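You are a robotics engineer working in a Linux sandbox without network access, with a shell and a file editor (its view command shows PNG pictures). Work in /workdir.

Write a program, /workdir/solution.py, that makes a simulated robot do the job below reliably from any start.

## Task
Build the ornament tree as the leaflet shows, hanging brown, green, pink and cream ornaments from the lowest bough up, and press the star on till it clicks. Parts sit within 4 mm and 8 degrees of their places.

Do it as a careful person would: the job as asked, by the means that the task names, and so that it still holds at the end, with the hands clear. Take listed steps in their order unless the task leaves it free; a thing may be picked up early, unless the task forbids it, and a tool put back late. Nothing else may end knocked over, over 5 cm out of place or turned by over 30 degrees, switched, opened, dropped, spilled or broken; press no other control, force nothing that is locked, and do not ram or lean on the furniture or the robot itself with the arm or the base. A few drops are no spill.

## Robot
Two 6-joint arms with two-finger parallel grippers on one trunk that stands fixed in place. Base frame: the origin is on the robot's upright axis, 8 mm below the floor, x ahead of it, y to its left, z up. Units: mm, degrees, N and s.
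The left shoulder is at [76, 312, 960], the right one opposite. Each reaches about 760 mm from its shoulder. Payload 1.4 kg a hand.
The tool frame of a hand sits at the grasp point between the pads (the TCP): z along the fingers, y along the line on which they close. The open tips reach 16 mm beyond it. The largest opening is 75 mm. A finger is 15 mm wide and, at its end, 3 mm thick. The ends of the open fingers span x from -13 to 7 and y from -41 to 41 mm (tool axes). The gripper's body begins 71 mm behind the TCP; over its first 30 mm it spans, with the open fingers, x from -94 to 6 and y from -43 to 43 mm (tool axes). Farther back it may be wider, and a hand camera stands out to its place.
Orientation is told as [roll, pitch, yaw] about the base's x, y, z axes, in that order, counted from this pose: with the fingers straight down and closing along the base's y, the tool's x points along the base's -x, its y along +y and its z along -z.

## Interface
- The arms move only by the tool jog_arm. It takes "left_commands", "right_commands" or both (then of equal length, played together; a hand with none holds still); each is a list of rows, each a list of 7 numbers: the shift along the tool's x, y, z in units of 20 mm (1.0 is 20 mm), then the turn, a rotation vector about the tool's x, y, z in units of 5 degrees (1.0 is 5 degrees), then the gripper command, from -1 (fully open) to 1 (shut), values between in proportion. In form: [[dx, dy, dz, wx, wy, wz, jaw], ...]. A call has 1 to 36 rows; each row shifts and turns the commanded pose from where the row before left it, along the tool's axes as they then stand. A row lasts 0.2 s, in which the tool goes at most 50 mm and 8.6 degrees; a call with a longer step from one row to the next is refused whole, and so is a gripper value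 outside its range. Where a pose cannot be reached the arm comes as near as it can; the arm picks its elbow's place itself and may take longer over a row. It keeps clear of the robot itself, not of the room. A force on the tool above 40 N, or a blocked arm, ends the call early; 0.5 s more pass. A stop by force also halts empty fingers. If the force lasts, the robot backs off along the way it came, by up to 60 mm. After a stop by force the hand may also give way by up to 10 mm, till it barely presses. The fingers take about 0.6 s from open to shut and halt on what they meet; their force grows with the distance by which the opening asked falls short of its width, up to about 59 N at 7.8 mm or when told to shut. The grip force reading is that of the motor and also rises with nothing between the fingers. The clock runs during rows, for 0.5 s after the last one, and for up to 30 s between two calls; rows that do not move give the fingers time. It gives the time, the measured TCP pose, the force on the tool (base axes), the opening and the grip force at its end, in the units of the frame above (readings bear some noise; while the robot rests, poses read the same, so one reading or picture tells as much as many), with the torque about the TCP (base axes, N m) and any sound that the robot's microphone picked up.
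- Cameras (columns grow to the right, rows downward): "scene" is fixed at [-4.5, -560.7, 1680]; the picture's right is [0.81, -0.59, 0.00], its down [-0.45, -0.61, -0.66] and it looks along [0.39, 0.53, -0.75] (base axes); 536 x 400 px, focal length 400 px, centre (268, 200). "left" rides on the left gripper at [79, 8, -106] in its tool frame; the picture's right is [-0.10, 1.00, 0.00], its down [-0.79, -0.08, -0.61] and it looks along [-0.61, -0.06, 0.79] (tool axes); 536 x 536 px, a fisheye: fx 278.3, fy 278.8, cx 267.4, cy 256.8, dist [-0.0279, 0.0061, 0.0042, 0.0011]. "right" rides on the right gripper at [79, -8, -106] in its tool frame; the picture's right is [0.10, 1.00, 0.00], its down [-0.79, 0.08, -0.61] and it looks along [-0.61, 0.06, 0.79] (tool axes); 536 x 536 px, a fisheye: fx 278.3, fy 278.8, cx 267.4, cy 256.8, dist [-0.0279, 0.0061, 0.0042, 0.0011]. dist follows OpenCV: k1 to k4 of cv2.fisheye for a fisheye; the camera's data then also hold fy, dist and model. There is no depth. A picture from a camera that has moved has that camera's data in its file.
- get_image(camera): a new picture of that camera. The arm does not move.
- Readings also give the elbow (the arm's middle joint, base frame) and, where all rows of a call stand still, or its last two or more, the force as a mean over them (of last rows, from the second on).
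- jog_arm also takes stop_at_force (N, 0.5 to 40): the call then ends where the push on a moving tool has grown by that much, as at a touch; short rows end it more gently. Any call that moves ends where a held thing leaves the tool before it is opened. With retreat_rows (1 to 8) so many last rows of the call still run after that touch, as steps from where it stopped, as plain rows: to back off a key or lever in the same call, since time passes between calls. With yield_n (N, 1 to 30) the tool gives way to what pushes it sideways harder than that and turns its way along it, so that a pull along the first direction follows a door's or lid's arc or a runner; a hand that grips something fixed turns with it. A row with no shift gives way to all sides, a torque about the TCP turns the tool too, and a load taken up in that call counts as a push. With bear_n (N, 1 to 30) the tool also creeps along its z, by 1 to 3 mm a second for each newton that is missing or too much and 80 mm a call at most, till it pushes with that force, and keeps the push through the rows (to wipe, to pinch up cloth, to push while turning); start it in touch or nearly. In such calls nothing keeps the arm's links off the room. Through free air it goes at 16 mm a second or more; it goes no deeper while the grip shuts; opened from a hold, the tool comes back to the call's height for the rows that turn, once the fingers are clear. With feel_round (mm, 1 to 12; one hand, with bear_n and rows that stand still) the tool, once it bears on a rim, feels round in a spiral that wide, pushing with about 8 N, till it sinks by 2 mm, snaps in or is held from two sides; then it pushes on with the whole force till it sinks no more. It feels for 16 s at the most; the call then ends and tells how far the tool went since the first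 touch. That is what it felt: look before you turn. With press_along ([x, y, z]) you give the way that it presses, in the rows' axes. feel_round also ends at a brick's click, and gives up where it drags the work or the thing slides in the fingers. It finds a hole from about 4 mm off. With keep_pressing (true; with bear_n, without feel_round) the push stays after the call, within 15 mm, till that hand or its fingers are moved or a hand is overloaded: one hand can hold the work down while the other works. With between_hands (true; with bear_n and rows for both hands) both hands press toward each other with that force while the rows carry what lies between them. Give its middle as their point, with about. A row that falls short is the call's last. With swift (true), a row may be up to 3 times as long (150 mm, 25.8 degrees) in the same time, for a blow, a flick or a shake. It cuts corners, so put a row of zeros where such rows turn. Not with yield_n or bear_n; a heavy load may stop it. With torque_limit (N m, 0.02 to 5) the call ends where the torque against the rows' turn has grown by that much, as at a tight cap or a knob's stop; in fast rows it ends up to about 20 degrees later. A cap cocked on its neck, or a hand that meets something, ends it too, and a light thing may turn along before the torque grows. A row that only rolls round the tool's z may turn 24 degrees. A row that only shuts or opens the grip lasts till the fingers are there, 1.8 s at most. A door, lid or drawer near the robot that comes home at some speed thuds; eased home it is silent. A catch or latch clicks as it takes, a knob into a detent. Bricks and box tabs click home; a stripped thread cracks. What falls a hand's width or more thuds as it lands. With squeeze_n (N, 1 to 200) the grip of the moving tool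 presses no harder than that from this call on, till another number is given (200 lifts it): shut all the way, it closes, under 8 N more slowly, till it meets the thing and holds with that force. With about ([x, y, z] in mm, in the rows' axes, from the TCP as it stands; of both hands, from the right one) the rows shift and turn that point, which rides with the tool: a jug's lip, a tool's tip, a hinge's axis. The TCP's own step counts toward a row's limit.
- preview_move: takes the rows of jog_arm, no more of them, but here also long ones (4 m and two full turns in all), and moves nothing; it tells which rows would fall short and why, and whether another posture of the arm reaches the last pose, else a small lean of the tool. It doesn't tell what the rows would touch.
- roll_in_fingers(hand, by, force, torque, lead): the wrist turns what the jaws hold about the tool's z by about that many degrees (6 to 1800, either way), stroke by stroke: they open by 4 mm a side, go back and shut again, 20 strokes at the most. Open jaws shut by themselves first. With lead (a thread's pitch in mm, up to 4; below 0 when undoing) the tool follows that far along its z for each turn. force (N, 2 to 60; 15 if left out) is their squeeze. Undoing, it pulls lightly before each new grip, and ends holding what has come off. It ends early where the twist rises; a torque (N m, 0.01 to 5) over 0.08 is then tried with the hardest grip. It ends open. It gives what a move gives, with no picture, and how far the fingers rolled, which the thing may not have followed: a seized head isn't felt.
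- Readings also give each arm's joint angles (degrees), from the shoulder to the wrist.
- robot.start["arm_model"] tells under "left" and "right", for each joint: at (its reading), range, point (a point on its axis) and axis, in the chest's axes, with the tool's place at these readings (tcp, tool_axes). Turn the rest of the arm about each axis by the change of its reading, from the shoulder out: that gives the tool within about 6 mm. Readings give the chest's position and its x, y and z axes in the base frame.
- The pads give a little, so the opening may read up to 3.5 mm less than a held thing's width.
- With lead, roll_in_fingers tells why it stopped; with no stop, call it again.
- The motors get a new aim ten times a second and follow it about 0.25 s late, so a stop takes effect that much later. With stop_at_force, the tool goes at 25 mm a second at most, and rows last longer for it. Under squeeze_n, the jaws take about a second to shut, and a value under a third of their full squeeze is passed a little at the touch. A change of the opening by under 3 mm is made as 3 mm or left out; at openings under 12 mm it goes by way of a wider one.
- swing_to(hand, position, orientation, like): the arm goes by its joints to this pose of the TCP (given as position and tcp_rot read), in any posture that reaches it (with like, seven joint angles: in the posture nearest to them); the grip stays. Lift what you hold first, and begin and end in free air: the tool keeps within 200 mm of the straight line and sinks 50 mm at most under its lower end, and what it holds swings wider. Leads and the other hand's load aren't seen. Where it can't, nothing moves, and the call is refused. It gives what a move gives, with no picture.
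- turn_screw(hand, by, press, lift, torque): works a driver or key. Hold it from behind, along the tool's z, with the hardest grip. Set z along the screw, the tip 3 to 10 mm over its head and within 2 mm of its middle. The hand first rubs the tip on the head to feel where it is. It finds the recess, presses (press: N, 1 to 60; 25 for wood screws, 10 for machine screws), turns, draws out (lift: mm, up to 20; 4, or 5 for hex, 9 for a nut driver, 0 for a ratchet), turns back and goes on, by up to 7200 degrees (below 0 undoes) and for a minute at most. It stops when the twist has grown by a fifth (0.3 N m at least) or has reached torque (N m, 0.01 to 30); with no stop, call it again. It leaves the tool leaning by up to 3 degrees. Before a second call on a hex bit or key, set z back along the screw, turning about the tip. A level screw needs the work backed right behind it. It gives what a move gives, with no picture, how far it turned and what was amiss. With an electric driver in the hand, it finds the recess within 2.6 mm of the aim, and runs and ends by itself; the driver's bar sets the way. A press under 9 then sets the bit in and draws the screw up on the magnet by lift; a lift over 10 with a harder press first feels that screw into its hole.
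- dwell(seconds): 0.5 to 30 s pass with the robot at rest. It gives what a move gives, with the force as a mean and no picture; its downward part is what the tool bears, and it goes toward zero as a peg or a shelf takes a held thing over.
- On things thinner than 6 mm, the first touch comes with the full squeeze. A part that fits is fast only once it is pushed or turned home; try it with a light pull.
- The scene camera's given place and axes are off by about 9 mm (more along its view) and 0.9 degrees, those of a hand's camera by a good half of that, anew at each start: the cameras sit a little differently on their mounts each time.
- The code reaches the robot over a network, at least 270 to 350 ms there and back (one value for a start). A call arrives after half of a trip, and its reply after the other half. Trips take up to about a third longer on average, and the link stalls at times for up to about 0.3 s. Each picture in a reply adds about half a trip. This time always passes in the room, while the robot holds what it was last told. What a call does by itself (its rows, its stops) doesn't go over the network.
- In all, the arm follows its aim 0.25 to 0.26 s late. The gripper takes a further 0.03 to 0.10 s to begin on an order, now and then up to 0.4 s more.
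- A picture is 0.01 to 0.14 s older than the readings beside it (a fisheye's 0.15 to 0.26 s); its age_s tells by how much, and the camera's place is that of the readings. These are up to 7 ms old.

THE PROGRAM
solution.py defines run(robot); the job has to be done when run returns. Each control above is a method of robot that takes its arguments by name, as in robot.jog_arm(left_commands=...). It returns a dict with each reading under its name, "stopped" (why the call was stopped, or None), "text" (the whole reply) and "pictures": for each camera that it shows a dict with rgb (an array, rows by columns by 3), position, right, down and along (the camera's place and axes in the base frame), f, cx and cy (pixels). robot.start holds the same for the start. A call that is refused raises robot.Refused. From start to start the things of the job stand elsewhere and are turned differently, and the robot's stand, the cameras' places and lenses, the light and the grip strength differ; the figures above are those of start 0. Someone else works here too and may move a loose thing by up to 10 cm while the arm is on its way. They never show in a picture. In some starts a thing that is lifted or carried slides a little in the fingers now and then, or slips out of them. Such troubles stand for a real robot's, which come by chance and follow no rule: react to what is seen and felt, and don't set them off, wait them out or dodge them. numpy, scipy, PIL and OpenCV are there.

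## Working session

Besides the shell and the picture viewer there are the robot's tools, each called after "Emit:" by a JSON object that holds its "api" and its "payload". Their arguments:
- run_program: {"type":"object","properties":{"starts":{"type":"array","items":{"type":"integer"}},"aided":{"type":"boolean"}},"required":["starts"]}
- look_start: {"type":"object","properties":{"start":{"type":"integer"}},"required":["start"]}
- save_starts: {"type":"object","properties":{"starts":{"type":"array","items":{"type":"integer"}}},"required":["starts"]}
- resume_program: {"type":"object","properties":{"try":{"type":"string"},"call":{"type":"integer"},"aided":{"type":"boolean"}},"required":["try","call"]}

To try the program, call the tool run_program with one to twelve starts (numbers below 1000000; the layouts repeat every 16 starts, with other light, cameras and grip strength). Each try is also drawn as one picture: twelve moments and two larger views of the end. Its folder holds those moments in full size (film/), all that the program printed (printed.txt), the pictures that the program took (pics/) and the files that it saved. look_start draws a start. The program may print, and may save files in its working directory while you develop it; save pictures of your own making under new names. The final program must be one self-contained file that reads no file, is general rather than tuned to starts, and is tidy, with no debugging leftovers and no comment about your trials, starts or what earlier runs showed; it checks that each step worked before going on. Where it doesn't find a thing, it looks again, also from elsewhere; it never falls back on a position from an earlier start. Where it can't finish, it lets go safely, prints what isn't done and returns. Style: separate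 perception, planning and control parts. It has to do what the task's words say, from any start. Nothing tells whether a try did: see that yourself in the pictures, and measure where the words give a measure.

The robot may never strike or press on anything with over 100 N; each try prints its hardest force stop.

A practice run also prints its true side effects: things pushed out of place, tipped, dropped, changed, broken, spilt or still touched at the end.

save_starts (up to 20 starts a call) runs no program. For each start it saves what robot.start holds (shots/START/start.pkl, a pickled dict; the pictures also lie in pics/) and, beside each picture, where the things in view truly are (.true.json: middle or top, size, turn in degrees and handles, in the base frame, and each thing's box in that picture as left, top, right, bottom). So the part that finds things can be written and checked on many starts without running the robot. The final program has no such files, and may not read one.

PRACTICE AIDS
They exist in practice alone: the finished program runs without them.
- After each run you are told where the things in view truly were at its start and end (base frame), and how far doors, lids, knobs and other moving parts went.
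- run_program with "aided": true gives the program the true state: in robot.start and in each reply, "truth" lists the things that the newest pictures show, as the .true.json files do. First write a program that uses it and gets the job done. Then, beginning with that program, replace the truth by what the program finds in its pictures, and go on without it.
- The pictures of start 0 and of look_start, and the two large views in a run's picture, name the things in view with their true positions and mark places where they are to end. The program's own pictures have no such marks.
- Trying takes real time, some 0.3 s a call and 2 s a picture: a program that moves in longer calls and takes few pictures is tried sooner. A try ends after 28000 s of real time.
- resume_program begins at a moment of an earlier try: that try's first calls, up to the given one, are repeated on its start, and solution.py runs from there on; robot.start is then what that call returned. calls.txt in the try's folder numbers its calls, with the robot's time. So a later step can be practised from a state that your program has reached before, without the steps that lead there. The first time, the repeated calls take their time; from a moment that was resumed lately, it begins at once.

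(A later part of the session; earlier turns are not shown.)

```bash
cd /workdir && cat src/p_job.py src/x.py
```

```text
# =============================================================================
# The job: building
# =============================================================================

# The costs of the makeshifts that plans may resort to, one after the other.
LEEWAYS = (0, 3, 6)
PATIENCE = 12
# How far a part may sit from its place.
TOLERANCE = 4.0


class Builder(Scout):
    def __init__(self, robot):
        super().__init__(robot)
        # The step at which the part in hand was last brought to the tree.
        self.tried = None
        # The setbacks since the stage was begun, and since the part was taken up.
        self.setbacks, self.fumbles = 0, 0

    def planner(self, steps, leeway=0, without=None):
        world, caprice = self.world, 1.5 * min(self.setbacks, 3)
        anchors = {step: world.anchor(step) for step in steps}
        return Planner([arm.model for arm in self.arms], anchors, world.blocks(without), world.table, self.random, leeway, caprice)

    def grip(self, arm, kind, grasp):
        soft, width = kind.family == "ornament", grasp.width[0]
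        arm.shut(grasp.force[0])
        if soft and arm.opening > width - 2.5:
            arm.shut(grasp.force[0] + 2)
        if not 0.55 * width < arm.opening < (width - 0.5 if soft else width + 6):
            arm.open_to(width + SPARE)
            arm.move(withdrawn(arm.tool, [APPROACH])[0], touching=True)
            raise Setback(f"the {arm.hand} hand missed the {kind.name}")
        arm.load, arm.grasp, self.views = Part(kind, inverse(grasp.tool[0])), grasp, []

    def let_go(self, arm):
        """Opens a hand and draws it straight back, the farther the more room there is."""
        arm.load = None
        arm.open_to(arm.grasp.width[0] + SPARE)
        way = withdrawn(arm.tool, APPROACH + 15 * np.arange(5))
        free = arm.space(self.blocks() + self.other(arm).obstacles).clearance(arm.model.solve(way[1:])) > MARGIN
        arm.move(way[np.argmin([*free, False])], touching=True)

    def take(self, arm, part, grasp, spare):
        arm.open_to(grasp.width[0] + spare)
        self.go(arm, arm.model.solve(lifted(part.pose @ grasp.tool[0], [APPROACH])[0]))
        guess = best_fit([Guess(part.kind.shape, part.pose, (2.5, 2.5, 1, 0.5, 0.5, 1))], [arm.picture()], 6, EXACT)
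        if guess.merit < FAINT:
            raise Setback(f"the {part.kind.name} is no longer where it was")
        tool = guess.pose @ grasp.tool[0]
        # Of slanted fingers, the lower one may brush a bough's bed, so that the upper one gets a good hold.
        deeper = min(6 * abs(tool[2, 1]), 2) * (part.kind.family == "bough")
        arm.move(*lifted(tool, [35, 22]))
        arm.reach(*lifted(tool, [17, -deeper]), step=3)
        self.grip(arm, part.kind, grasp)
        self.world.loose.remove(part)
        self.fumbles, arm.load.spin_known = 0, part.spin_known
        arm.move(raised(arm.tool, PIN + 4), lifted(arm.tool, [APPROACH])[0], touching=True)

    def shove(self, part):
        """Pushes a loose part to a handier spot, if a hand can get at it."""
        world = self.world
        plans = [(*shoving(arm.model, part, world.blocks(part), world.bed(part), world.table, self.random), arm) for arm in self.arms]
        merit, (above, start, end), shift, arm = max(plans, key=lambda plan: plan[0])
        if merit > -np.inf:
            arm.open_to(FORK)
            self.go(arm, arm.model.solve(above))
            arm.reach(start)
            arm.feel(straight(start, end, 5), stop_at_force=20)
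            part.pose = frame(shift + (arm.tool - end)[:3, 3]) @ part.pose
            arm.move(raised(arm.tool, APPROACH), touching=True)

    def fetch(self, steps):
        part = self.find(steps[0].kind)
        part.refusals += 1
        for leeway in LEEWAYS:
            planner = self.planner(steps, leeway, part)
            if choice := planner.pick(part, self.world.bed(part)):
                _, model, grasp, spare = choice
                self.take(self.arms[model.side < 0], part, grasp, spare)
                for _ in range(3):
                    if not self.holder.load.spin_known:
                        self.hold_out(self.holder, planner)
                return
        if part.refusals > 1:
            self.shove(part)
        raise Setback(f"found no way to take the {part.kind.name} from where it lay")

    def hold_out(self, arm, planner):
        """Shows a held part to the other hand's camera, to see how it lies in the fingers."""
        postures, merit = planner.offers(arm.model)
        poses, room = arm.model.tool(postures) @ arm.load.pose, arm.space(self.blocks()).clearance(postures)
        away = norm(poses[:, :2, 3] - self.world.stand[:2, 3])
        self.go(arm, postures[np.argmax(merit + room / 10 + np.minimum(away, 250) / 80 + abs(poses[:, 2, 2]))])
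        self.watch(arm)
        self.regard(arm, unsure=True)

    def hand_over(self, giver, planner, meeting):
        """Passes a part on, unless it turns out to lie in the fingers so that the hand-over has to be planned anew."""
        taker, load, grasp = self.other(giver), giver.load, meeting.grasp

        def goal(*distances):
            return withdrawn(inverse(self.discord) @ giver.tool @ load.pose @ grasp.tool[0], distances)

        self.go(giver, meeting.joints)
        taker.open_to(grasp.gape[0])
        self.watch(giver)
        self.regard(giver, unsure=True)
        if planner.still_meets(giver.model, giver.hold, meeting):
            self.go(taker, taker.model.solve(goal(APPROACH)[0]))
            self.regard(giver)
        if planner.still_meets(giver.model, giver.hold, meeting):
            taker.reach(*goal(35, 0))
            self.grip(taker, load.kind, grasp)
            self.let_go(giver)

    def put_down(self, arm):
        load = arm.load
        tool = unloading(arm.model, load, arm.opening, self.blocks(), self.world.table, self.random)
        self.go(arm, arm.model.solve(lifted(tool, [APPROACH])[0]))
        arm.feel(straight(arm.tool, tool, 5), stop_at_force=12)
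        self.world.loose.append(Part(load.kind, arm.tool @ load.pose))
        self.tried = None
        self.let_go(arm)

    def tools_along(self, arm, route):
        return self.world.anchor(route.step) @ route.way @ inverse(arm.load.pose)

    def aim_at(self, arm, route, unsure=False):
        """The tool's poses along a route, from both hands' pictures of the held part and the tree."""
        scaffold = self.world.scaffold(route.step)
        self.world.adopt(route.step, scaffold, *self.regard(arm, scaffold, unsure))
        return self.tools_along(arm, route)

    def line_up(self, arm, route, leeway):
        """Steers the held part to the start of a route, or of one near by that suits its grasp; gives that route, if any."""
        for tolerance in np.array([0, 1, 1.3, 1.6, 2]) * (2 if route.step.limb else 1):
            start = self.aim_at(arm, route, unsure=not tolerance)[0]
            if norm(twist_between(arm.tool, start) / [2, 2, 4, 3, 3, 3]) < tolerance:
                return route
            planner = self.planner([route.step], leeway)
            if planner.placing(arm.model, arm.hold, route, strict=False)[0] == -np.inf:
                if not (route := planner.route_for(arm.model, arm.hold)):
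                    return None
                start = self.tools_along(arm, route)[0]
            if norm(twist_between(arm.tool, start)) > 20:
                return None
            arm.move(start, rest=1)
        raise Setback(f"the {route.step.kind.name} does not line up with its place")

    def find_pin(self, arm, rim):
        """Lowers a part's hole over the pin, feeling to the sides if it lands on the tip; gives the shift that did it."""
        for aside in frame(3 * np.array([0 * EX, EX, -EX, EY, -EY])):
            above, lowered = aside @ raised(rim, [PIN + 4, 3])
            arm.reach(above, step=4)
            arm.move(lowered, step=4)
            if arm.tool[2, 3] < lowered[2, 3] + 6.5:
                return aside
            arm.move(above, step=4, touching=True)
        raise Setback(f"the {arm.load.kind.name} did not go over the pin")

    def enter(self, arm, route, rim, vigour):
        """Works a part's hole over the post or the pin, and gives the tool's pose at the part's seat."""
        stand, top = self.world.stand, self.world.stand[:3, 3]
        if route.step.kind is STAR:
            poses = circling(vigour) @ rim
            arm.reach(raised(rim, 4), step=4)
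            arm.move(poses[0])
        else:
            # The soft wrist suits the corner that is nearest to it.
            corners = sorted(CORNERS @ stand[:3, :3].T, key=lambda corner: corner @ (top - apply(rim, WRIST)))
            poses = max((frame(top) @ rocking(corner, vigour) @ frame(-top) @ rim for corner in corners),
                        key=lambda poses: len(arm.within_reach(poses)))
            poses = self.find_pin(arm, rim) @ poses
        arm.feel(arm.within_reach(poses), push=1.5, rest=1)
        _, rim, seat = self.aim_at(arm, route) @ arm.load.pose
        part = arm.tool @ arm.load.pose
        if part[2, 3] > rim[2, 3] - 4.8 or norm((part - rim)[:2, 3]) > 4:
            raise Setback(f"the {route.step.kind.name} did not go onto the post")
        return raised(arm.tool, seat[2, 3] - part[2, 3])

    def thread(self, arm, seat):
        """Lets a part down the post, as far as the arm can, in a hold too loose to jam: a bough just rests on the lower finger."""
        flat = arm.load.kind.family == "bough"
        way = straight(arm.tool, raised(seat, -1 if flat else 4), 6)
        way = way[np.minimum.accumulate(arm.model.slack(arm.model.solve(way))) > 1]
        self.make_room(arm, np.vstack([arm.joints, arm.model.solve(way)]))
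        arm.load = None
        if flat:
            arm.open_to(arm.opening + 8)
        for easing in (0, 4, 4):
            way = way[way[:, 2, 3] < arm.tool[2, 3] - 2 * easing]
            if not len(way) or arm.feel([raised(arm.tool, easing), *way], squeeze_n=5, stop_at_force=12):
                break

    def press_on(self, arm, seat):
        push = 0
        for harder in STAR_PUSHES:
            if arm.clicked or not arm.feel([seat] * 3, np.linspace(push, harder, 4)[1:]):
                break
            push = harder
        arm.feel([seat] * 4, np.linspace(push, 0, 5)[1:])
        if not arm.clicked:
            raise Setback("the star did not click")

    def mount(self, arm, route, tools, vigour):
        if route.step.limb:
            arm.move(tools[1], step=5)
            arm.move(raised(tools[2], 1), step=3)
        elif route.step.kind is STAR:
            arm.clicked = False
            self.press_on(arm, self.enter(arm, route, tools[1], vigour))
        else:
            self.thread(arm, self.enter(arm, route, tools[1], vigour))

    def place(self, arm, route, leeway):
        """Puts the held part on the tree, unless it turns out to lie in the fingers so that the route won't do."""
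        step, tools = route.step, self.tools_along(arm, route)
        self.go(arm, arm.model.solve(tools[0]))
        goal = apply(self.world.anchor(step), apply(route.way[1], (RING_HEIGHT + 8) * EZ) if step.limb else (PIN + 4) * EZ)
        for vigour in (1, 1.4, 1.8):
            self.watch(arm, [goal] * 4, arm.space([]).obstacles(arm.model.solve(raised(tools[1], -10))))
            if not (route := self.line_up(arm, route, leeway)):
                return
            self.tried, tools = step, self.tools_along(arm, route)
            try:
                self.mount(arm, route, tools, vigour)
                return self.let_go(arm)
            except Setback as setback:
                if not arm.load:
                    return self.let_go(arm)
                print(f"Trying again: {setback}.")
                if isinstance(setback, Balk):
                    self.travel(self.other(arm), PARKED)
                arm.move(raised(arm.tool, tools[0][2, 3] - arm.tool[2, 3]), tools[0], step=4, touching=True)
        raise Setback(f"the {step.kind.name} keeps catching")

    def deliver(self, steps):
        """Takes the held part one move nearer to its place: onto the tree if that can be done, else into the other hand."""
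        arm = self.holder
        for leeway in LEEWAYS:
            planner = self.planner(steps, leeway)
            if route := planner.route_for(arm.model, arm.hold):
                return self.place(arm, route, leeway)
            if meeting := planner.meeting(arm.model, arm.hold):
                return self.hand_over(arm, planner, meeting)
        raise Setback(f"found no way to place the {arm.load.kind.name}")

    def recover(self, steps):
        """After a setback: finds out afresh what the hands hold and how the stand stands."""
        for arm in self.arms:
            if arm.load:
                arm.jog(arm.still(5))
            elif arm.jaw == 1:
                arm.open_to(arm.opening + SPARE)
        arm = self.holder
        if arm:
            self.fumbles += 1
            if self.fumbles > 3:
                return self.put_down(arm)
            self.hold_out(arm, self.planner(steps))
        if arm or self.tried in steps:
            self.study_post()

    def advance(self, steps):
        """Does one of the steps."""
        if not self.holder:
            if self.tried in steps:
                if self.confirm(self.tried):
                    return
                if not self.tried.limb:
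                    self.world.loose.append(Part(self.tried.kind, self.world.stand @ self.tried.way[1]))
            self.fetch(steps)
        for _ in range(7):
            if self.holder:
                self.deliver(steps)
        if self.holder:
            raise Setback(f"found no grasp in which to place the {steps[0].kind.name}")
        if not self.confirm(self.tried):
            raise Setback(f"the {steps[0].kind.name} is not in its place")

    def nudge(self, limb, swivel):
        """Pushes a bough on the tree back by its swivel, if a hand can get at it."""
        world = self.world
        blocks = [block for block in world.blocks() if norm(block.pose[:3, 3] - limb.place) > limb.kind.height / 2 or block.cylinder]
        plans = [(*nudging(arm.model, limb, swivel, blocks, self.random), arm) for arm in self.arms]
        merit, tools, arm = max(plans, key=lambda plan: plan[0])
        if merit > -np.inf:
            arm.open_to(FORK)
            self.go(arm, arm.model.solve(tools[0]))
            picture = arm.picture()
            tree = best_fit([replace(world.tree_guess(), spread=(4, 4, 3, 0.2, 0.2, 0.2))], [picture], 8, EXACT)
            if tree.merit < FAINT:
                raise Setback("the tree is not to be seen")
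            start, near, end = tree.pose @ inverse(world.stand) @ tools
            arm.move(near, step=5)
            arm.move(end, step=2)
            arm.move(start, touching=True)

    def straighten(self):
        """Squares the boughs that have swivelled on the post; each takes those above it along, so the lowest goes first."""
        square = self.world.square_bearing()
        for _ in range(8):
            if askew := self.world.askew(square, 0.6 * TOLERANCE):
                persist(lambda _: self.nudge(*askew[0]))
                persist(lambda _: self.review())
        if askew := self.world.askew(square, TOLERANCE):
            raise Setback(f"the {askew[0][0].kind.name} does not lie square")

    def choose_turn(self):
        """Settles which way round the boughs go on the square post."""
        world, models = self.world, [arm.model for arm in self.arms]
        world.stand = max(world.stand @ QUARTERS[:2], key=lambda stand: building_ease(models, world, stand, self.random))

    def undone(self, steps):
        return [step for step in steps if not self.world or step not in self.world.built]

    def complete(self, stage, setbacks):
        self.setbacks = setbacks
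        if setbacks:
            self.recover(self.undone(stage))
        for _ in self.undone(stage):
            self.advance(self.undone(stage))

    def build(self, stages):
        persist(lambda setbacks: self.survey(4 * setbacks))
        persist(lambda _: self.study_post())
        persist(partial(self.complete, stages[0]))
        persist(lambda _: self.study_post())
        self.choose_turn()
        for _ in range(3):
            if any(map(self.undone, stages)):
                for stage in stages:
                    persist(partial(self.complete, stage))
                persist(lambda _: self.review())
                self.straighten()
        if any(map(self.undone, stages)):
            raise Setback("the ornaments do not stay on")

    def stand_clear(self, _):
        if self.holder:
            self.put_down(self.holder)
        for arm in self.arms:
            self.go(arm, PARKED)
            arm.open_to(75)


def persist(action):
    """Repeats an action, which is told the number of setbacks so far, till it works out or patience ends."""
    for setbacks in range(PATIENCE):
        try:
            return action(setbacks)
        except Setback as setback:
            print(f"Trying again: {setback}.")
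    return action(PATIENCE)


def run(robot):
    builder, stages = Builder(robot), leaflet_stages()
    try:
        builder.build(stages)
        print("The tree is complete.")
    except Setback as setback:
        undone = [step.kind.name for stage in stages for step in builder.undone(stage)]
        print(f"Giving up: {setback}. Not done: {', '.join(undone) or 'checking and squaring the finished tree'}.")
    try:
        persist(builder.stand_clear)
    except Setback as setback:
        print(f"The hands are not clear: {setback}.")
import pickle,time,sys
np.set_printoptions(precision=2,suppress=True,linewidth=170)
PICS=[];JOGS=[]
_jog=Arm.jog
def _j(self,rows,**o):
    try: return _jog(self,rows,**o)
    finally:
        r=self.reply;odd=[l for l in r['text'].splitlines() if l.strip() and not l.startswith(('stops so far','head pan','left_','right_','chest','time_s','left joints','right joints'))]
        print(f"{'!!' if odd else '  '}{r['time_s']:.0f} {self.hand[0]} n{len(rows)}",o or '',self.tool[:3,3].round(1),'lead',twist_between(self.stated,self.aim).round(1),'F',self.force.round(),'w',self.opening,' '.join(odd)[:300])
Arm.jog=_j
_pic=Arm.picture
def _p(self):
    p=_pic(self);p.n=len(PICS);p.errors=self.model.errors;p.load=self.load and (self.load.kind.name,self.load.pose,self.grasp.spot[0]);PICS.append(0);pickle.dump([p.__dict__],open(f'p{p.n}.pkl','wb'));return p
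Arm.picture=_p
_lv=Calibration.level
def _l(self,*a):
    _lv(self,*a);n=len(self.pictures)/2;both=(sum_by(self.point,1.*(self.view<n)*(self.miss<1))>0)&(sum_by(self.point,1.*(self.view>=n)*(self.miss<1))>0);print('LINKS',both.sum())
Calibration.level=_l
_sv=Scout.survey
def _s(self,j):
    _sv(self,j);W=self.world;print('SURVEY',round(time.process_time()),W.stand[:3,3],{k.name:W.missing(k) for k in KIT if W.missing(k)})
Scout.survey=_s
_cf=World.confirm
def _c(self,step,ps):
    r=_cf(self,step,ps);pickle.dump(dict(stand=self.stand,built=[(p.kind.name,p.pose) for p in self.built.values()],loose=[(p.kind.name,p.pose) for p in self.loose],height=self.height,blocks=[[b.__dict__ for b in x] for x in (self.fixtures,self.boards)]),open(f'w{len(self.built)}.pkl','wb'));return r
World.confirm=_c
NS=[0]
def shot(gs,views,c,half=45,name=''):
    ims=[]
    for p in views:
        u=p.project(c);h=half*278/norm(c-p.eye);s=-150/h;M=np.array([[s,0,150-s*u[0]],[0,s,150-s*u[1]]]);im=cv2.warpAffine(cv2.convertScaleAbs(p.rgb[...,::-1],alpha=1.3),M,(300,300),flags=cv2.INTER_CUBIC)
        for k,g in enumerate(gs):
            for m in visible_marks(g,gs,p):
                for x in p.project(apply(g.pose,m[1]))*s+M[:,2]: cv2.circle(im,tuple(int(v) for v in np.round(x*4)),3,[(0,0,255),(255,255,0),(255,0,255),(0,255,0)][k%4],-1,cv2.LINE_AA,2)
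        cv2.putText(im,f'{NS[0]} {name} {p.hand[0]}{p.n}',(3,14),0,0.45,(255,255,255));ims.append(im)
    cv2.imwrite(f'd{NS[0]:03d}.png',np.hstack(ims));print('shot',NS[0],name,' | '.join(f'{g.support:.2f} '+' '.join(f'{k}{v:.2f}' for k,v in g.seen.items()) for g in gs if g.seen));NS[0]+=1
_fit=fit;LAST={}
def fit(gs,ps,*a,**k):
    v=_fit(gs,ps,*a,**k)
    if sys._getframe(1).f_code.co_name=='best_fit': LAST[id(gs[0])]=v
    return v
_bf=best_fit
def best_fit(r,ps,*a,**k):
    LAST.clear();p0=r[0].pose;g=_bf(r,ps,*a,**k);f=sys._getframe(1).f_code.co_name
    if f=='adopt': print('   limb',round(g.merit,2),twist_between(p0,g.pose).round(1));return g
    if f not in('best_of','find_stand'): shot([g,*k.get('screens',())],LAST[id(g)],g.pose[:3,3],55,f)
    print('   rivals',np.array([x.merit for x in r]),twist_between(p0,g.pose).round(1));return g
_fl=fit_load
def fit_load(load,spot,ps,others=(),unsure=False):
    p0=load.pose;c=ps[0].tool[:3,3]
    try: v,(g,h)=_fl(load,spot,ps,others,unsure)
    except Setback: shot([Guess(load.kind.shape,ps[0].tool@p0)],ps,c,55,'LOST');raise
    shot([g,*others,h],v,apply(g.pose,15*EZ*(load.kind.family=='ornament')),55,sys._getframe(2).f_code.co_name)
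    print('   inhand',twist_between(p0,load.pose).round(1),'discord',(apply(v[1].pose@inverse(ps[1].pose),c)-c).round(1));return v,[g,h]
_co=Trip.corners
def _k(self):
    t=time.process_time()
    try: w=_co(self)
    except Setback: print('NOWAY',self.space.model.side,self.ends.round(1).tolist(),self.room.round());raise
    if len(w)>2: print('   trip',len(w),round(time.process_time()-t),'top',self.space.model.tool(w)[:,2,3].max().round(),'load'*bool(len(self.space.load)))
    return w
Trip.corners=_k
def wrap_(cls,name,before=None,after=None):
    f=getattr(cls,name)
    def g(*a,**k):
        if before: before(*a,**k)
        r=f(*a,**k)
        if after: after(r,*a,**k)
        return r
    setattr(cls,name,g)
def gs_(g): return g.width,g.tool[0,:3,3].round(),g.tool[0,:3,1],g.tool[0,:3,2]
wrap_(Planner,'pick',after=lambda r,s,*a: r and print('PICK',r[1].side,round(r[0],1),s.leeway,r[3],*gs_(r[2])))
wrap_(Builder,'hand_over',lambda s,g,p,m: print('PASS',round(m.merit,1),*gs_(m.grasp)))
wrap_(Builder,'place',lambda s,a,r,l: print('ROUTE',a.hand,round(r.cost,1)))
wrap_(Builder,'line_up',after=lambda r,s,a,r0,l: r is not r0 and print('REROUTE',r and round(r.cost,1)))
def _aa(r,s,arm,route,**k):
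    if sys._getframe(2).f_code.co_name=='enter': print('ENTRY',twist_between(r[1]@arm.load.pose,arm.tool@arm.load.pose).round(1))
    else: print('HOVER',twist_between(arm.tool,r[0]).round(1))
wrap_(Builder,'aim_at',after=_aa)
wrap_(Builder,'find_pin',after=lambda r,*a: norm(r[:3,3])>0 and print('PECK',r[:3,3]))
wrap_(Builder,'thread',after=lambda r,s,arm,seat: print('SEAT',twist_between(seat,arm.tool).round(1)))
wrap_(Builder,'press_on',after=lambda r,s,arm,seat: print('PRESS',twist_between(seat,arm.tool).round(1)))
wrap_(Builder,'advance',lambda s,st: print('=====',st[0].kind.name,s.arms[0].reply['time_s'],round(time.process_time()),time.strftime('%T')))
wrap_(World,'confirm',after=lambda r,*a: print('CONFIRM',r))
_sh=shoving
def shoving(*a):
    r=_sh(*a);print('SHOVE',r[0],r[2]);return r
_run=run
def run(robot):
    import traceback
    try: _run(robot)
    except Exception as e:
        print('Giving CRASH',traceback.format_exc());sys.stdout.flush();sys.tracebacklimit=0;raise RuntimeError('crash, see log.txt') from None
```

```bash
cd /workdir && cat src/g_world.py src/e_kit.py; cat t52.py; cat /tmp/old1.txt
```

```text
FAINT, SEEN, CLEAR = 0.3, 0.42, 0.6


@dataclass(eq=False)
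class Part:
    kind: Kind
    pose: np.ndarray
    refusals: int = 0
    spin_known: bool = True

    @property
    def place(self):
        return self.pose[:3, 3]

    @property
    def blocks(self):
        return [block.carried(self.pose) for block in self.kind.blocks]


def without_holes(shape):
    return Shape(shape.solids, shape.wires)


def squeezed(load, opening):
    """A held part's shape; paper gives way between the fingers."""
    shape = load.kind.shape
    if load.kind.family != "ornament":
        return shape
    (body, cap), closing = shape.solids, load.pose[1, :3]
    corners = body.corners - (1 - opening / ORNAMENT) * np.outer(body.corners @ closing, closing)
    return replace(shape, solids=[Solid(body.material, corners), cap])


def slips(load, pictures):
    """Poses (tool frame) that a part may have slipped into: it turns most easily about the line on which the fingers close."""
    kind, tool, random = load.kind, pictures[0].tool, np.random.default_rng(0)
    if kind.turned:
        return turn(EY, [15, -15, 32, -32, 55, -55, 80, -80]) @ load.pose
    poses = nudged(frame(), random.normal(0, (3, 0, 3, 10, 40, 10), (3000, 6))) @ load.pose
    if kind.family == "ornament":
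        poses = poses @ turn(EZ, random.uniform(-90, 90, len(poses)))
    match = (RingMatch if kind.family == "ornament" else ColourMatch)(kind, pictures)
    return inverse(tool) @ match.breed(tool @ poses, [0.3, 0.3, 0.3, 1, 1, 1], 4)


def fit_load(load, spot, pictures, others=(), unsure=False):
    """Fits a part that is gripped at a spot, with other guesses, to the holding hand's picture and the other hand's.

    Gives the pictures as placed in the holder's reckoning, and the guesses at the part and the hand.
    """
    kind, tool, hand, shape = load.kind, pictures[0].tool, hand_screen(pictures[0]), squeezed(load, pictures[0].opening)

    def centred(pose, spread):
        return Guess(shape, tool @ frame(-apply(pose, spot) * EY) @ pose, spread, tool[:3, :3], shade=0.2)

    def best_of(poses):
        rivals = [centred(pose, (4, 0.7, 4, 12, 12, 12)) for pose in poses]
        best_fit(rivals, pictures, 9, (EXACT, STEADY), [hand, *others])
        slides = norm([apply(inverse(tool) @ rival.pose, spot) for rival in rivals] - apply(load.pose, spot))
        scores = [rival.evidence for rival in rivals] - (slides / 4) ** 2 + 3 * (np.arange(len(rivals)) == 0)
        return inverse(tool) @ rivals[scores.argmax()].pose

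    pose = load.pose
    if unsure:
        pictures = fit([hand], pictures, 8, (EXACT, OTHER_ARM), [Guess(shape, tool @ pose), *others])
        pose = best_of([pose, *slips(load, pictures)])
        pose = best_of(pose @ kind.lookalikes[::2 if kind.family == "bough" else 1])
    held = centred(pose, (2, 1, 2, 3, 6, 3))
    views = fit([held, *others, hand], pictures, 8 if unsure else 6, (EXACT, OTHER_ARM))
    if held.support < (FAINT + SEEN) / 2:
        raise Setback(f"the {kind.name} is not to be seen in the fingers")
    pose = inverse(tool) @ held.pose
    if kind.turned and held.seen.get("hole", 0) < SEEN:
        pose[:3, :3] = axes_along(pose[:3, 2], load.pose[:3, 0])
    else:
        load.spin_known |= unsure
    load.pose = pose
    return views, [held, hand]


class World:
    """What is known of the table: furniture, stand, loose parts, and by step the parts built in (stand frame)."""

    def __init__(self, pictures, cloud, stand):
        self.stand, self.height, self.built, self.mirages = stand, stand[2, 3] - POST - DISC, {}, []
        self.table = find_table(pictures, self.height)
        depth, width, top = self.table.half
        room = [box((-900, width + 30, -300), (900, width + 300, 1200)),
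                box((depth + 30, -900, -300), (depth + 300, 900, 1200)),
                box((-depth, -width - 600, 0), (depth, -width, top + 30)),
                box((-depth, -width - 600, 0), (depth, -width - 100, top + 160))]
        self.leaflet = find_leaflet(cloud, self.table, self.height)
        self.fixtures = [self.table, self.leaflet, *(block.carried(self.table.pose) for block in room)]
        self.take_stock(pictures)

    def take_stock(self, pictures):
        """Finds the boards and all loose parts afresh."""
        self.boards, self.loose = find_boards(pictures, self.table, self.height), []
        self.boards += [drum(24, 0, BOARD / 2 + SEAT).carried(self.boards[1].pose @ frame([x, y, 0]))
                        for x, y in itertools.product(SEAT_ROWS, SEAT_COLUMNS)]
        self.boards += [Block(self.boards[0].pose @ frame(place), (16, 4, RAIL / 2)) for place in RAILS]
        for kind in KIT:
            for merit, part in self.suspects(kind, pictures, self.missing(kind) + 1) if self.missing(kind) else ():
                if merit > SEEN and self.missing(kind) and self.vacant(part.place):
                    self.loose.append(part)

    def missing(self, kind):
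        return KIT[kind] - sum(part.kind is kind for part in self.loose + self.tree)

    def vacant(self, place):
        return all(norm(place - part.place) > 24 for part in self.loose + self.tree)

    def floors(self, kind):
        return self.height + np.array([0, BOARD] + [BOARD + RAIL] * (kind.family == "bough"))

    def suspects(self, kind, pictures, count):
        """(merit, part) for what might be parts of a kind that are not known yet, the likeliest first."""
        taken = widened((block for part in self.loose + self.tree for block in part.blocks), 3)
        taken += [drum(92 if kind is TRUNK else 14, -POST - DISC, 0).carried(self.stand), replace(self.leaflet, radius=25)]
        found = find_parts(kind, pictures, self.table, self.floors(kind), taken, 6 if kind.family == "bough" else count)
        parts = [(merit, Part(kind, guess.pose)) for merit, guess in found]
        return [(merit, part) for merit, part in parts if merit > (CLEAR if self.disproved(part) > 1 else 0.2)]

    def disproved(self, part):
        """How often a close look has found no such part in this place."""
        return sum(mirage.kind is part.kind and norm(mirage.place - part.place) < 20 for mirage in self.mirages)

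    def examine(self, part, pictures):
        """Takes a loose part's pose from close pictures, or forgets it; tells whether it is still there."""
        kind = part.kind
        _, found = settle(kind, pictures, part.place, self.floors(kind))
        starts = [part.pose] + ([found.pose] if found else [])
        best = best_fit([Guess(kind.shape, start @ twin, (5, 5, 4, 8, 8, 15)) for start in starts for twin in kind.lookalikes],
                        pictures, 5)
        if best.merit > SEEN:
            stands = abs(best.pose[2, 2]) > 0.995
            part.pose = upright(best.pose) if stands else best.pose
            part.spin_known = not kind.turned or stands and best.seen.get("hole", 0) > SEEN
        else:
            self.loose.remove(part)
            self.mirages.append(part)
        return best.merit > SEEN

    def square_up(self, pictures):
        """Takes the place and turn of the square post from close pictures; tells whether it is still there."""
        shape = self.tree_guess().shape
        yaws = range(-80, 91, 10) if shape.wires else (0, 22, 45, -22)
        best = best_fit([Guess(shape, self.stand @ turn(EZ, yaw), (8, 8, 4, 0.5, 0.5, 20)) for yaw in yaws], pictures, 10, ROAMING)
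        there = best.merit > (SEEN if shape.wires else CLEAR)
        if there:
            twins = best.pose @ QUARTERS[::1 + bool(shape.wires)]
            self.stand = upright(twins[np.argmax(twins[:, :3, 0] @ self.stand[:3, 0])])
        return there

    def tree_guess(self, without=None):
        solids, wires = list(STAND.solids), []
        for part in self.built.values():
            if part is not without:
                hangs = part.kind.family == "ornament"
                solids += [Solid("" if hangs else s.material, apply(part.pose, s.corners)) for s in part.kind.shape.solids]
                wires += [apply(part.pose, wire) for wire in part.kind.shape.wires if not hangs]
        return Guess(replace(STAND, solids=solids, wires=wires), self.stand, (5, 5, 3, 0.4, 0.4, 1.5 if wires else 0.2))

    def scaffold(self, step):
        """Guesses at the tree and, apart from it, at the bough that a step's ornament goes on."""
        limb = self.built.get(step.limb)
        boughs = [Guess(without_holes(limb.kind.shape), self.stand @ limb.pose, (4, 4, 3, 2, 2, 2))] if limb else []
        return [self.tree_guess(limb), *boughs]

    def anchor(self, step):
        """The frame in which a step's way counts: that of the stand, but for the play of an ornament's bough."""
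        return self.stand @ self.built[step.limb].pose @ inverse(step.limb.way[-1]) if step.limb else self.stand

    def adopt(self, step, scaffold, pictures, screens):
        """Takes over the poses of a fitted scaffold, after trying the post a width aside and the bough tipped either way."""
        rivals = [replace(scaffold[0], pose=scaffold[0].pose @ frame(6.5 * aside)) for aside in (0 * EX, EX, -EX, EY, -EY)]
        tree = scaffold[0] = best_fit(rivals, pictures, 4, screens=[*scaffold[1:], *screens])
        limb = self.built.get(step.limb)
        if limb:
            pose = tree.pose @ upright(limb.pose)
            rivals = [Guess(scaffold[1].shape, pose @ turn(EY, tilt), (0.7, 0.7, 1, 0.7, 2, 2), pose[:3, :3], shade=0.1)
                      for tilt in (0, TIPPING, -TIPPING)]
            scaffold[1] = best_fit(rivals, pictures, 6, screens=[tree, *screens])
        if scaffold[-1].merit < SEEN:
            raise Setback(f"the place of the {step.kind.name} is not to be seen")
        self.stand = upright(tree.pose)
        if limb:
            self.stand = frame(scaffold[1].pose[:3, 3] - apply(self.stand, limb.place)) @ self.stand
            limb.pose = inverse(self.stand) @ scaffold[1].pose

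    def confirm(self, step, pictures):
        """Counts a step's part as built in if the pictures show it in its place."""
        kind, scaffold = step.kind, self.scaffold(step)
        screens = [Guess(kind.shape, self.anchor(step) @ step.way[-1])]
        pictures = fit(scaffold, pictures, 10, screens=screens)
        self.adopt(step, scaffold, pictures, screens)
        place = upright(inverse(self.stand) @ self.anchor(step) @ step.way[-1])
        yaws = {"bough": (0, 5, -5, 12, -12), "ornament": (0, 25, -25)}.get(kind.family, [0])
        rivals = [Guess(without_holes(kind.shape), self.stand @ place @ turn(EZ, yaw), (4, 4, 4, 4, 4, 10), shade=0.1)
                  for yaw in yaws]
        guess = best_fit(rivals, pictures, 7, screens=scaffold)
        pose = inverse(self.stand) @ guess.pose
        if guess.merit > SEEN and norm((pose - place)[:3, 3] / [12, 12, 12 if kind.family == "ornament" else 6]) < 1:
            self.built[step] = Part(kind, place)
            if kind.family == "bough":
                swivel = bearing(pose[:3, 0]) - bearing(place[:3, 0])
                play = np.clip(wrap(swivel), -PLAY, PLAY)
                self.stand, self.built[step].pose = self.stand @ turn(EZ, swivel - play), place @ turn(EZ, play)
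        return step in self.built

    @property
    def boughs(self):
        return [part for part in self.tree if part.kind.family == "bough"]

    def swivels(self, square):
        """By how much each bough on the tree is turned from lying along or across a bearing."""
        return [wrap(bearing(limb.pose[:3, 0]) - square, 90) for limb in self.boughs]

    def square_bearing(self):
        """The bearing of the post's faces, which the boughs tell better than the post itself."""
        rough = bearing(self.stand[:3, 0])
        return rough + np.median(self.swivels(rough))

    def askew(self, square, tolerance):
        """(bough, swivel), from the lowest up, for those whose play on the post takes their hooks too far aside."""
        return [(limb, swivel) for limb, swivel in zip(self.boughs, self.swivels(square))
                if np.degrees(tolerance / limb.kind.shape.wires[0][1, 0]) < abs(swivel) < 2 * PLAY]

    def bed(self, part):
        """What a loose part lies on, reckoned from the part itself."""
        level = part.kind.lowest(part.pose)
        on_rails = part.kind.family == "bough" and level > self.height + BOARD + 4 and part.pose[2, 2] > 0.95
        floor = drum(130 if on_rails else 60, -20, 0).carried(frame([*part.place[:2], level - on_rails * (RAIL + 2)]))
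        return [floor] + [box((-31, -17, -14), (31, 17, -6)).carried(part.pose)] * bool(on_rails)

    @property
    def tree(self):
        return [Part(part.kind, self.stand @ part.pose) for part in self.built.values()]

    def blocks(self, without=None):
        parts = [block for part in self.loose + self.tree if part is not without for block in part.blocks]
        return ROBOT_BODY + self.fixtures + self.boards + [block.carried(self.stand) for block in STAND_BLOCKS] + parts


# =============================================================================
# Perception: the kit
# =============================================================================

POST, PIN, DISC, DOME, BOARD, RAIL = 225.0, 16.0, 16.0, 5.5, 18.0, 8.0
ORNAMENT, RING_HEIGHT, RING_HALF = 44.0, 42.0, (0.0, 11.05, 11.7)
# A hook's root, dip and tip, from the end of the bough.
HOOK = np.array([[0, 0, 4.4], [13.4, 0, -1], [27, 0, 7]])
STAR_TUBE = 44.0
# How far a bough can turn and tip on the post.
PLAY, TIPPING = 3.0, 2.4
SEAT, SEAT_ROWS, SEAT_COLUMNS = 8.0, (-111, -37, 37, 111), (90, 10)
RAILS = [(x, y + dy, (BOARD + RAIL) / 2) for x, y in ((99, 0), (36, 0), (-27, 0), (-90, 55)) for dy in (28, -28)]
BOARD_HALF = (141.0, 136.0, BOARD / 2)
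LEAFLET = (430.0, 330.0)


def circle(radius, count=24):
    return radius * rotation(np.linspace(0, 360, count + 1)[:, None] * EZ)[:, :, 0]


def lathe(*profile):
    return np.concatenate([circle(1.005 * radius) + height * EZ for radius, height in profile])


def globe(radius, height=0.0):
    return lathe(*((radius * np.cos(a), height + radius * np.sin(a)) for a in np.radians(np.linspace(-89, 89, 9))))


def mirrored(*corners):
    return np.array([np.multiply(c, signs) for c in corners for signs in itertools.product((1.0, -1.0), repeat=3)])


def square_holes(height):
    rims = mirrored((5.2, 5.2, height - 1.2))
    return [rims[::2], rims[1::2]]


def drum(radius, low, high, rounding=0.0):
    return Block(frame([0, 0, (low + high) / 2]), np.subtract([radius, radius, (high - low) / 2], rounding), rounding, True)


def widened(blocks, by):
    return [replace(block, radius=block.radius + by) for block in blocks]


def spread_out(points, count):
    chosen, away = [], norm(points)
    for _ in range(count):
        chosen.append(points[away.argmax()])
        away = np.minimum(away, norm(points - chosen[-1])) if len(chosen) > 1 else norm(points - chosen[0])
    return np.array(chosen)


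def leaning(tilts, spins):
    return turn(EY, tilts)[:, None] @ turn(EZ, spins)


@dataclass(eq=False)
class Kind:
    """A kind of part, in a frame that stands upright on the finished tree."""

    name: str
    family: str
    shape: Shape
    blocks: list
    spheres: np.ndarray
    alike: np.ndarray
    rests: np.ndarray
    height: float = 0.0

    @property
    def material(self):
        return self.shape.solids[0].material

    @property
    def turned(self):
        """Whether only its square hole tells how it is spun."""
        return self.family in ("trunk", "bead")

    @property
    def lookalikes(self):
        """Turns that leave the outline much the same."""
        if self.family == "bough":
            return turn(EX, [0, 90, 180, 270])
        return turn(EZ, {"ornament": [0, 45, 90, -45], "star": [0]}.get(self.family, [0, 30, -30]))

    @cached_property
    def corners(self):
        return np.concatenate([solid.corners for solid in self.shape.solids] + list(self.shape.wires))

    @cached_property
    def probes(self):
        """Points within the part, by the material that they should show, and points just outside it."""
        random, inside = np.random.default_rng(0), {}
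        points = random.uniform(self.corners.min(0) - 8, self.corners.max(0) + 8, (8000, 3))
        depths = [(points @ solid.planes[:, :3].T + solid.planes[:, 3]).max(1) for solid in self.shape.solids]
        for material in dict.fromkeys(solid.material for solid in self.shape.solids):
            depth = np.min([d for d, solid in zip(depths, self.shape.solids) if solid.material == material], 0)
            inside[material] = spread_out(points[(depth < -1.5) & (depth > -6)], 60 if material == self.material else 10)
        if self.shape.wires:
            inside["wire"] = np.concatenate([along_line(wire, 4)[0] for wire in self.shape.wires])
        return inside, spread_out(points[abs(np.min(depths, 0) - 4) < 1.5], 90)

    def lowest(self, pose):
        return apply(pose, self.corners)[..., 2].min(-1)


def bough(name, length):
    hooks = [(HOOK + length * EX) * [sign, 1, 1] for sign in (1, -1)]
    shape = Shape([Solid("fir", mirrored((16, 12, 5.8), (length, 5.5, 5.8)))], hooks, square_holes(6.3))
    blocks = [Block(frame(), (16 + share * (length - 16), 14 - 6.5 * share, 6)) for share in (0.25, 0.5, 0.75, 1)]
    spheres = [(x, 0, 0, 7) for x in np.linspace(-length - 21, length + 21, int(length / 5) + 5)]
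    return Kind(name, "bough", shape, blocks + [Block(frame(3 * EZ), (length + 28, 1, 5))], np.array(spheres),
                turn(EZ, [0, 180]), leaning((0, 90, 180), [90]), 12.0)


def ornament(name, material, body):
    ring = circle(1, 32)[:, ::-1] * RING_HALF + RING_HEIGHT * EZ
    blocks = [Block(frame(), radius=22), Block(frame(25 * EZ), radius=6),
              drum(13, -1.5, 1.5).carried(frame(RING_HEIGHT * EZ) @ turn(EY, 90))]
    spheres = np.array([(0, 0, 0, 22), (0, 0, 25, 6), *((*point, 2) for point in ring[:-1:4])])
    return Kind(name, "ornament", Shape([Solid(material, body), Solid("wood", globe(5.7, 25))], [ring]), blocks, spheres,
                turn(EZ, [0, 180]), leaning((0, 35, 70, 101, 124), range(0, 180, 15)))


def star():
    kite = np.array([(x, y, z) for y in (4.9, -4.9) for x, z in ((0, 30), (8.2, 11.3), (-8.2, 11.3), (0, -14))])
    solids = [Solid("gold", apply(turn(EY, 72 * k), kite)) for k in range(5)]
    solids.append(Solid("gold", lathe((4.8, -8), (9.9, -20), (9.9, -STAR_TUBE))))
    points = [turn(EY, 72 * k) @ frame(19 * EZ) for k in range(5)]
    blocks = [drum(10, -STAR_TUBE, -10), drum(15, -5, 5).carried(turn(EX, 90)), *(Block(pose, (2, 3, 7), 2) for pose in points)]
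    spheres = [(0, 0, -35, 10.5), (0, 0, -22, 10), (0, 0, 0, 8), *((*apply(pose, 5 * EZ), 6) for pose in points)]
    return Kind("star", "star", Shape(solids, holes=[circle(3.7) - (STAR_TUBE - 1) * EZ]), blocks, np.array(spheres),
                turn(EZ, [0, 180]), leaning((55, 75, 95, 115), (55, 75, 90, 90, 105, 125)))


QUARTERS = turn(EZ, [0, 90, 180, 270])
STAND = Shape([Solid("wood", mirrored((5, 5, POST / 2)) - POST / 2 * EZ), Solid("wood", lathe((3.45, 0), (3.45, PIN))),
               Solid("walnut", lathe((22, DOME - POST), (77, -POST), (80, -POST - 3), (80, -POST - 12)))],
              creases=list(apply(QUARTERS, np.array([[5, 5, -POST], [5, 5, -3]]))))
STAND_BLOCKS = [drum(7, -POST, PIN), drum(80, -POST - DISC, -POST), drum(55, -POST, DOME - POST)]
TRUNK = Kind("trunk", "trunk", Shape([Solid("walnut", lathe((19, -32.5), (13.9, 32.5)))], holes=square_holes(32.5)),
             [drum(19, -32.5, -10), drum(17.3, -10, 10), drum(15.8, 10, 32.5)],
             np.array([(0, 0, -15, 19), (0, 0, 0, 17), (0, 0, 18, 16.0)]), QUARTERS, leaning((0, 94.5, 180), range(0, 90, 10)), 65.0)
BARREL = lathe(*((r, sign * z) for sign in (1, -1) for r, z in ((15.4, 0), (14.9, 6), (13.4, 12), (10.2, 17.6))))
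BEAD = Kind("bead", "bead", Shape([Solid("wood", BARREL)], holes=square_holes(17.5)), [drum(15.5, -17.5, 17.5, 6)],
            np.array([(0, 0, 3, 15.5), (0, 0, -3, 15.5)]), np.concatenate([QUARTERS, QUARTERS @ turn(EX, 180)]),
            leaning((0, 90), range(0, 90, 10)), 35.0)
BOUGHS = [bough("longest bough", 97), bough("long bough", 79), bough("short bough", 59), bough("shortest bough", 41)]
DROP = lathe((1, -22), (14.3, -14), (21.4, -5), (20.8, 3), (12.7, 12), (1, 21))
ORNAMENTS = [ornament("brown ball", "brown", globe(21.7)), ornament("green ball", "green", globe(21.7)),
             ornament("pink drop", "pink", DROP), ornament("cream drop", "cream", DROP)]
STAR = star()
KIT = {STAR: 1, BEAD: 3, **dict.fromkeys(BOUGHS, 1), TRUNK: 1, **dict.fromkeys(ORNAMENTS[::-1], 2)}


exec(open('dev.py').read())
rng=np.random.default_rng(0)
for s in map(int,sys.argv[1:]):
    W=snapped(s);Ms=[ArmModel(h) for h in HANDS];W.built={};t=time.process_time()
    W.stand=max(W.stand@QUARTERS[:2],key=lambda st:building_ease(Ms,W,st,rng));row=[]
    for stage in leaflet_stages():
        for _ in stage:
            steps=[x for x in stage if x not in W.built];c=[p for p in W.loose if p.kind is steps[0].kind]
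            if not c: W.built[steps[0]]=Part(steps[0].kind,steps[0].way[-1]);row.append('?');continue
            part=min(c,key=lambda p:norm(p.place-W.stand[:3,3]))
            for lw in LEEWAYS:
                pl=Planner(Ms,{x:W.anchor(x) for x in steps},W.blocks(part),W.table,rng,lw);r=pl.pick(part,W.bed(part))
                if r: break
            ro=r and pl.route_for(r[1],r[2]);st=ro.step if ro else steps[0]
            row.append(part.kind.name[:2]+('XXX' if not r else '%.1f'%-r[0]+'*'*(lw//3)+('' if ro else 'p')+('T' if r[3]==TIGHT else '')))
            W.loose.remove(part);W.built[st]=Part(st.kind,st.way[-1])
    print(s,*row,round(time.process_time()-t),flush=True)
```

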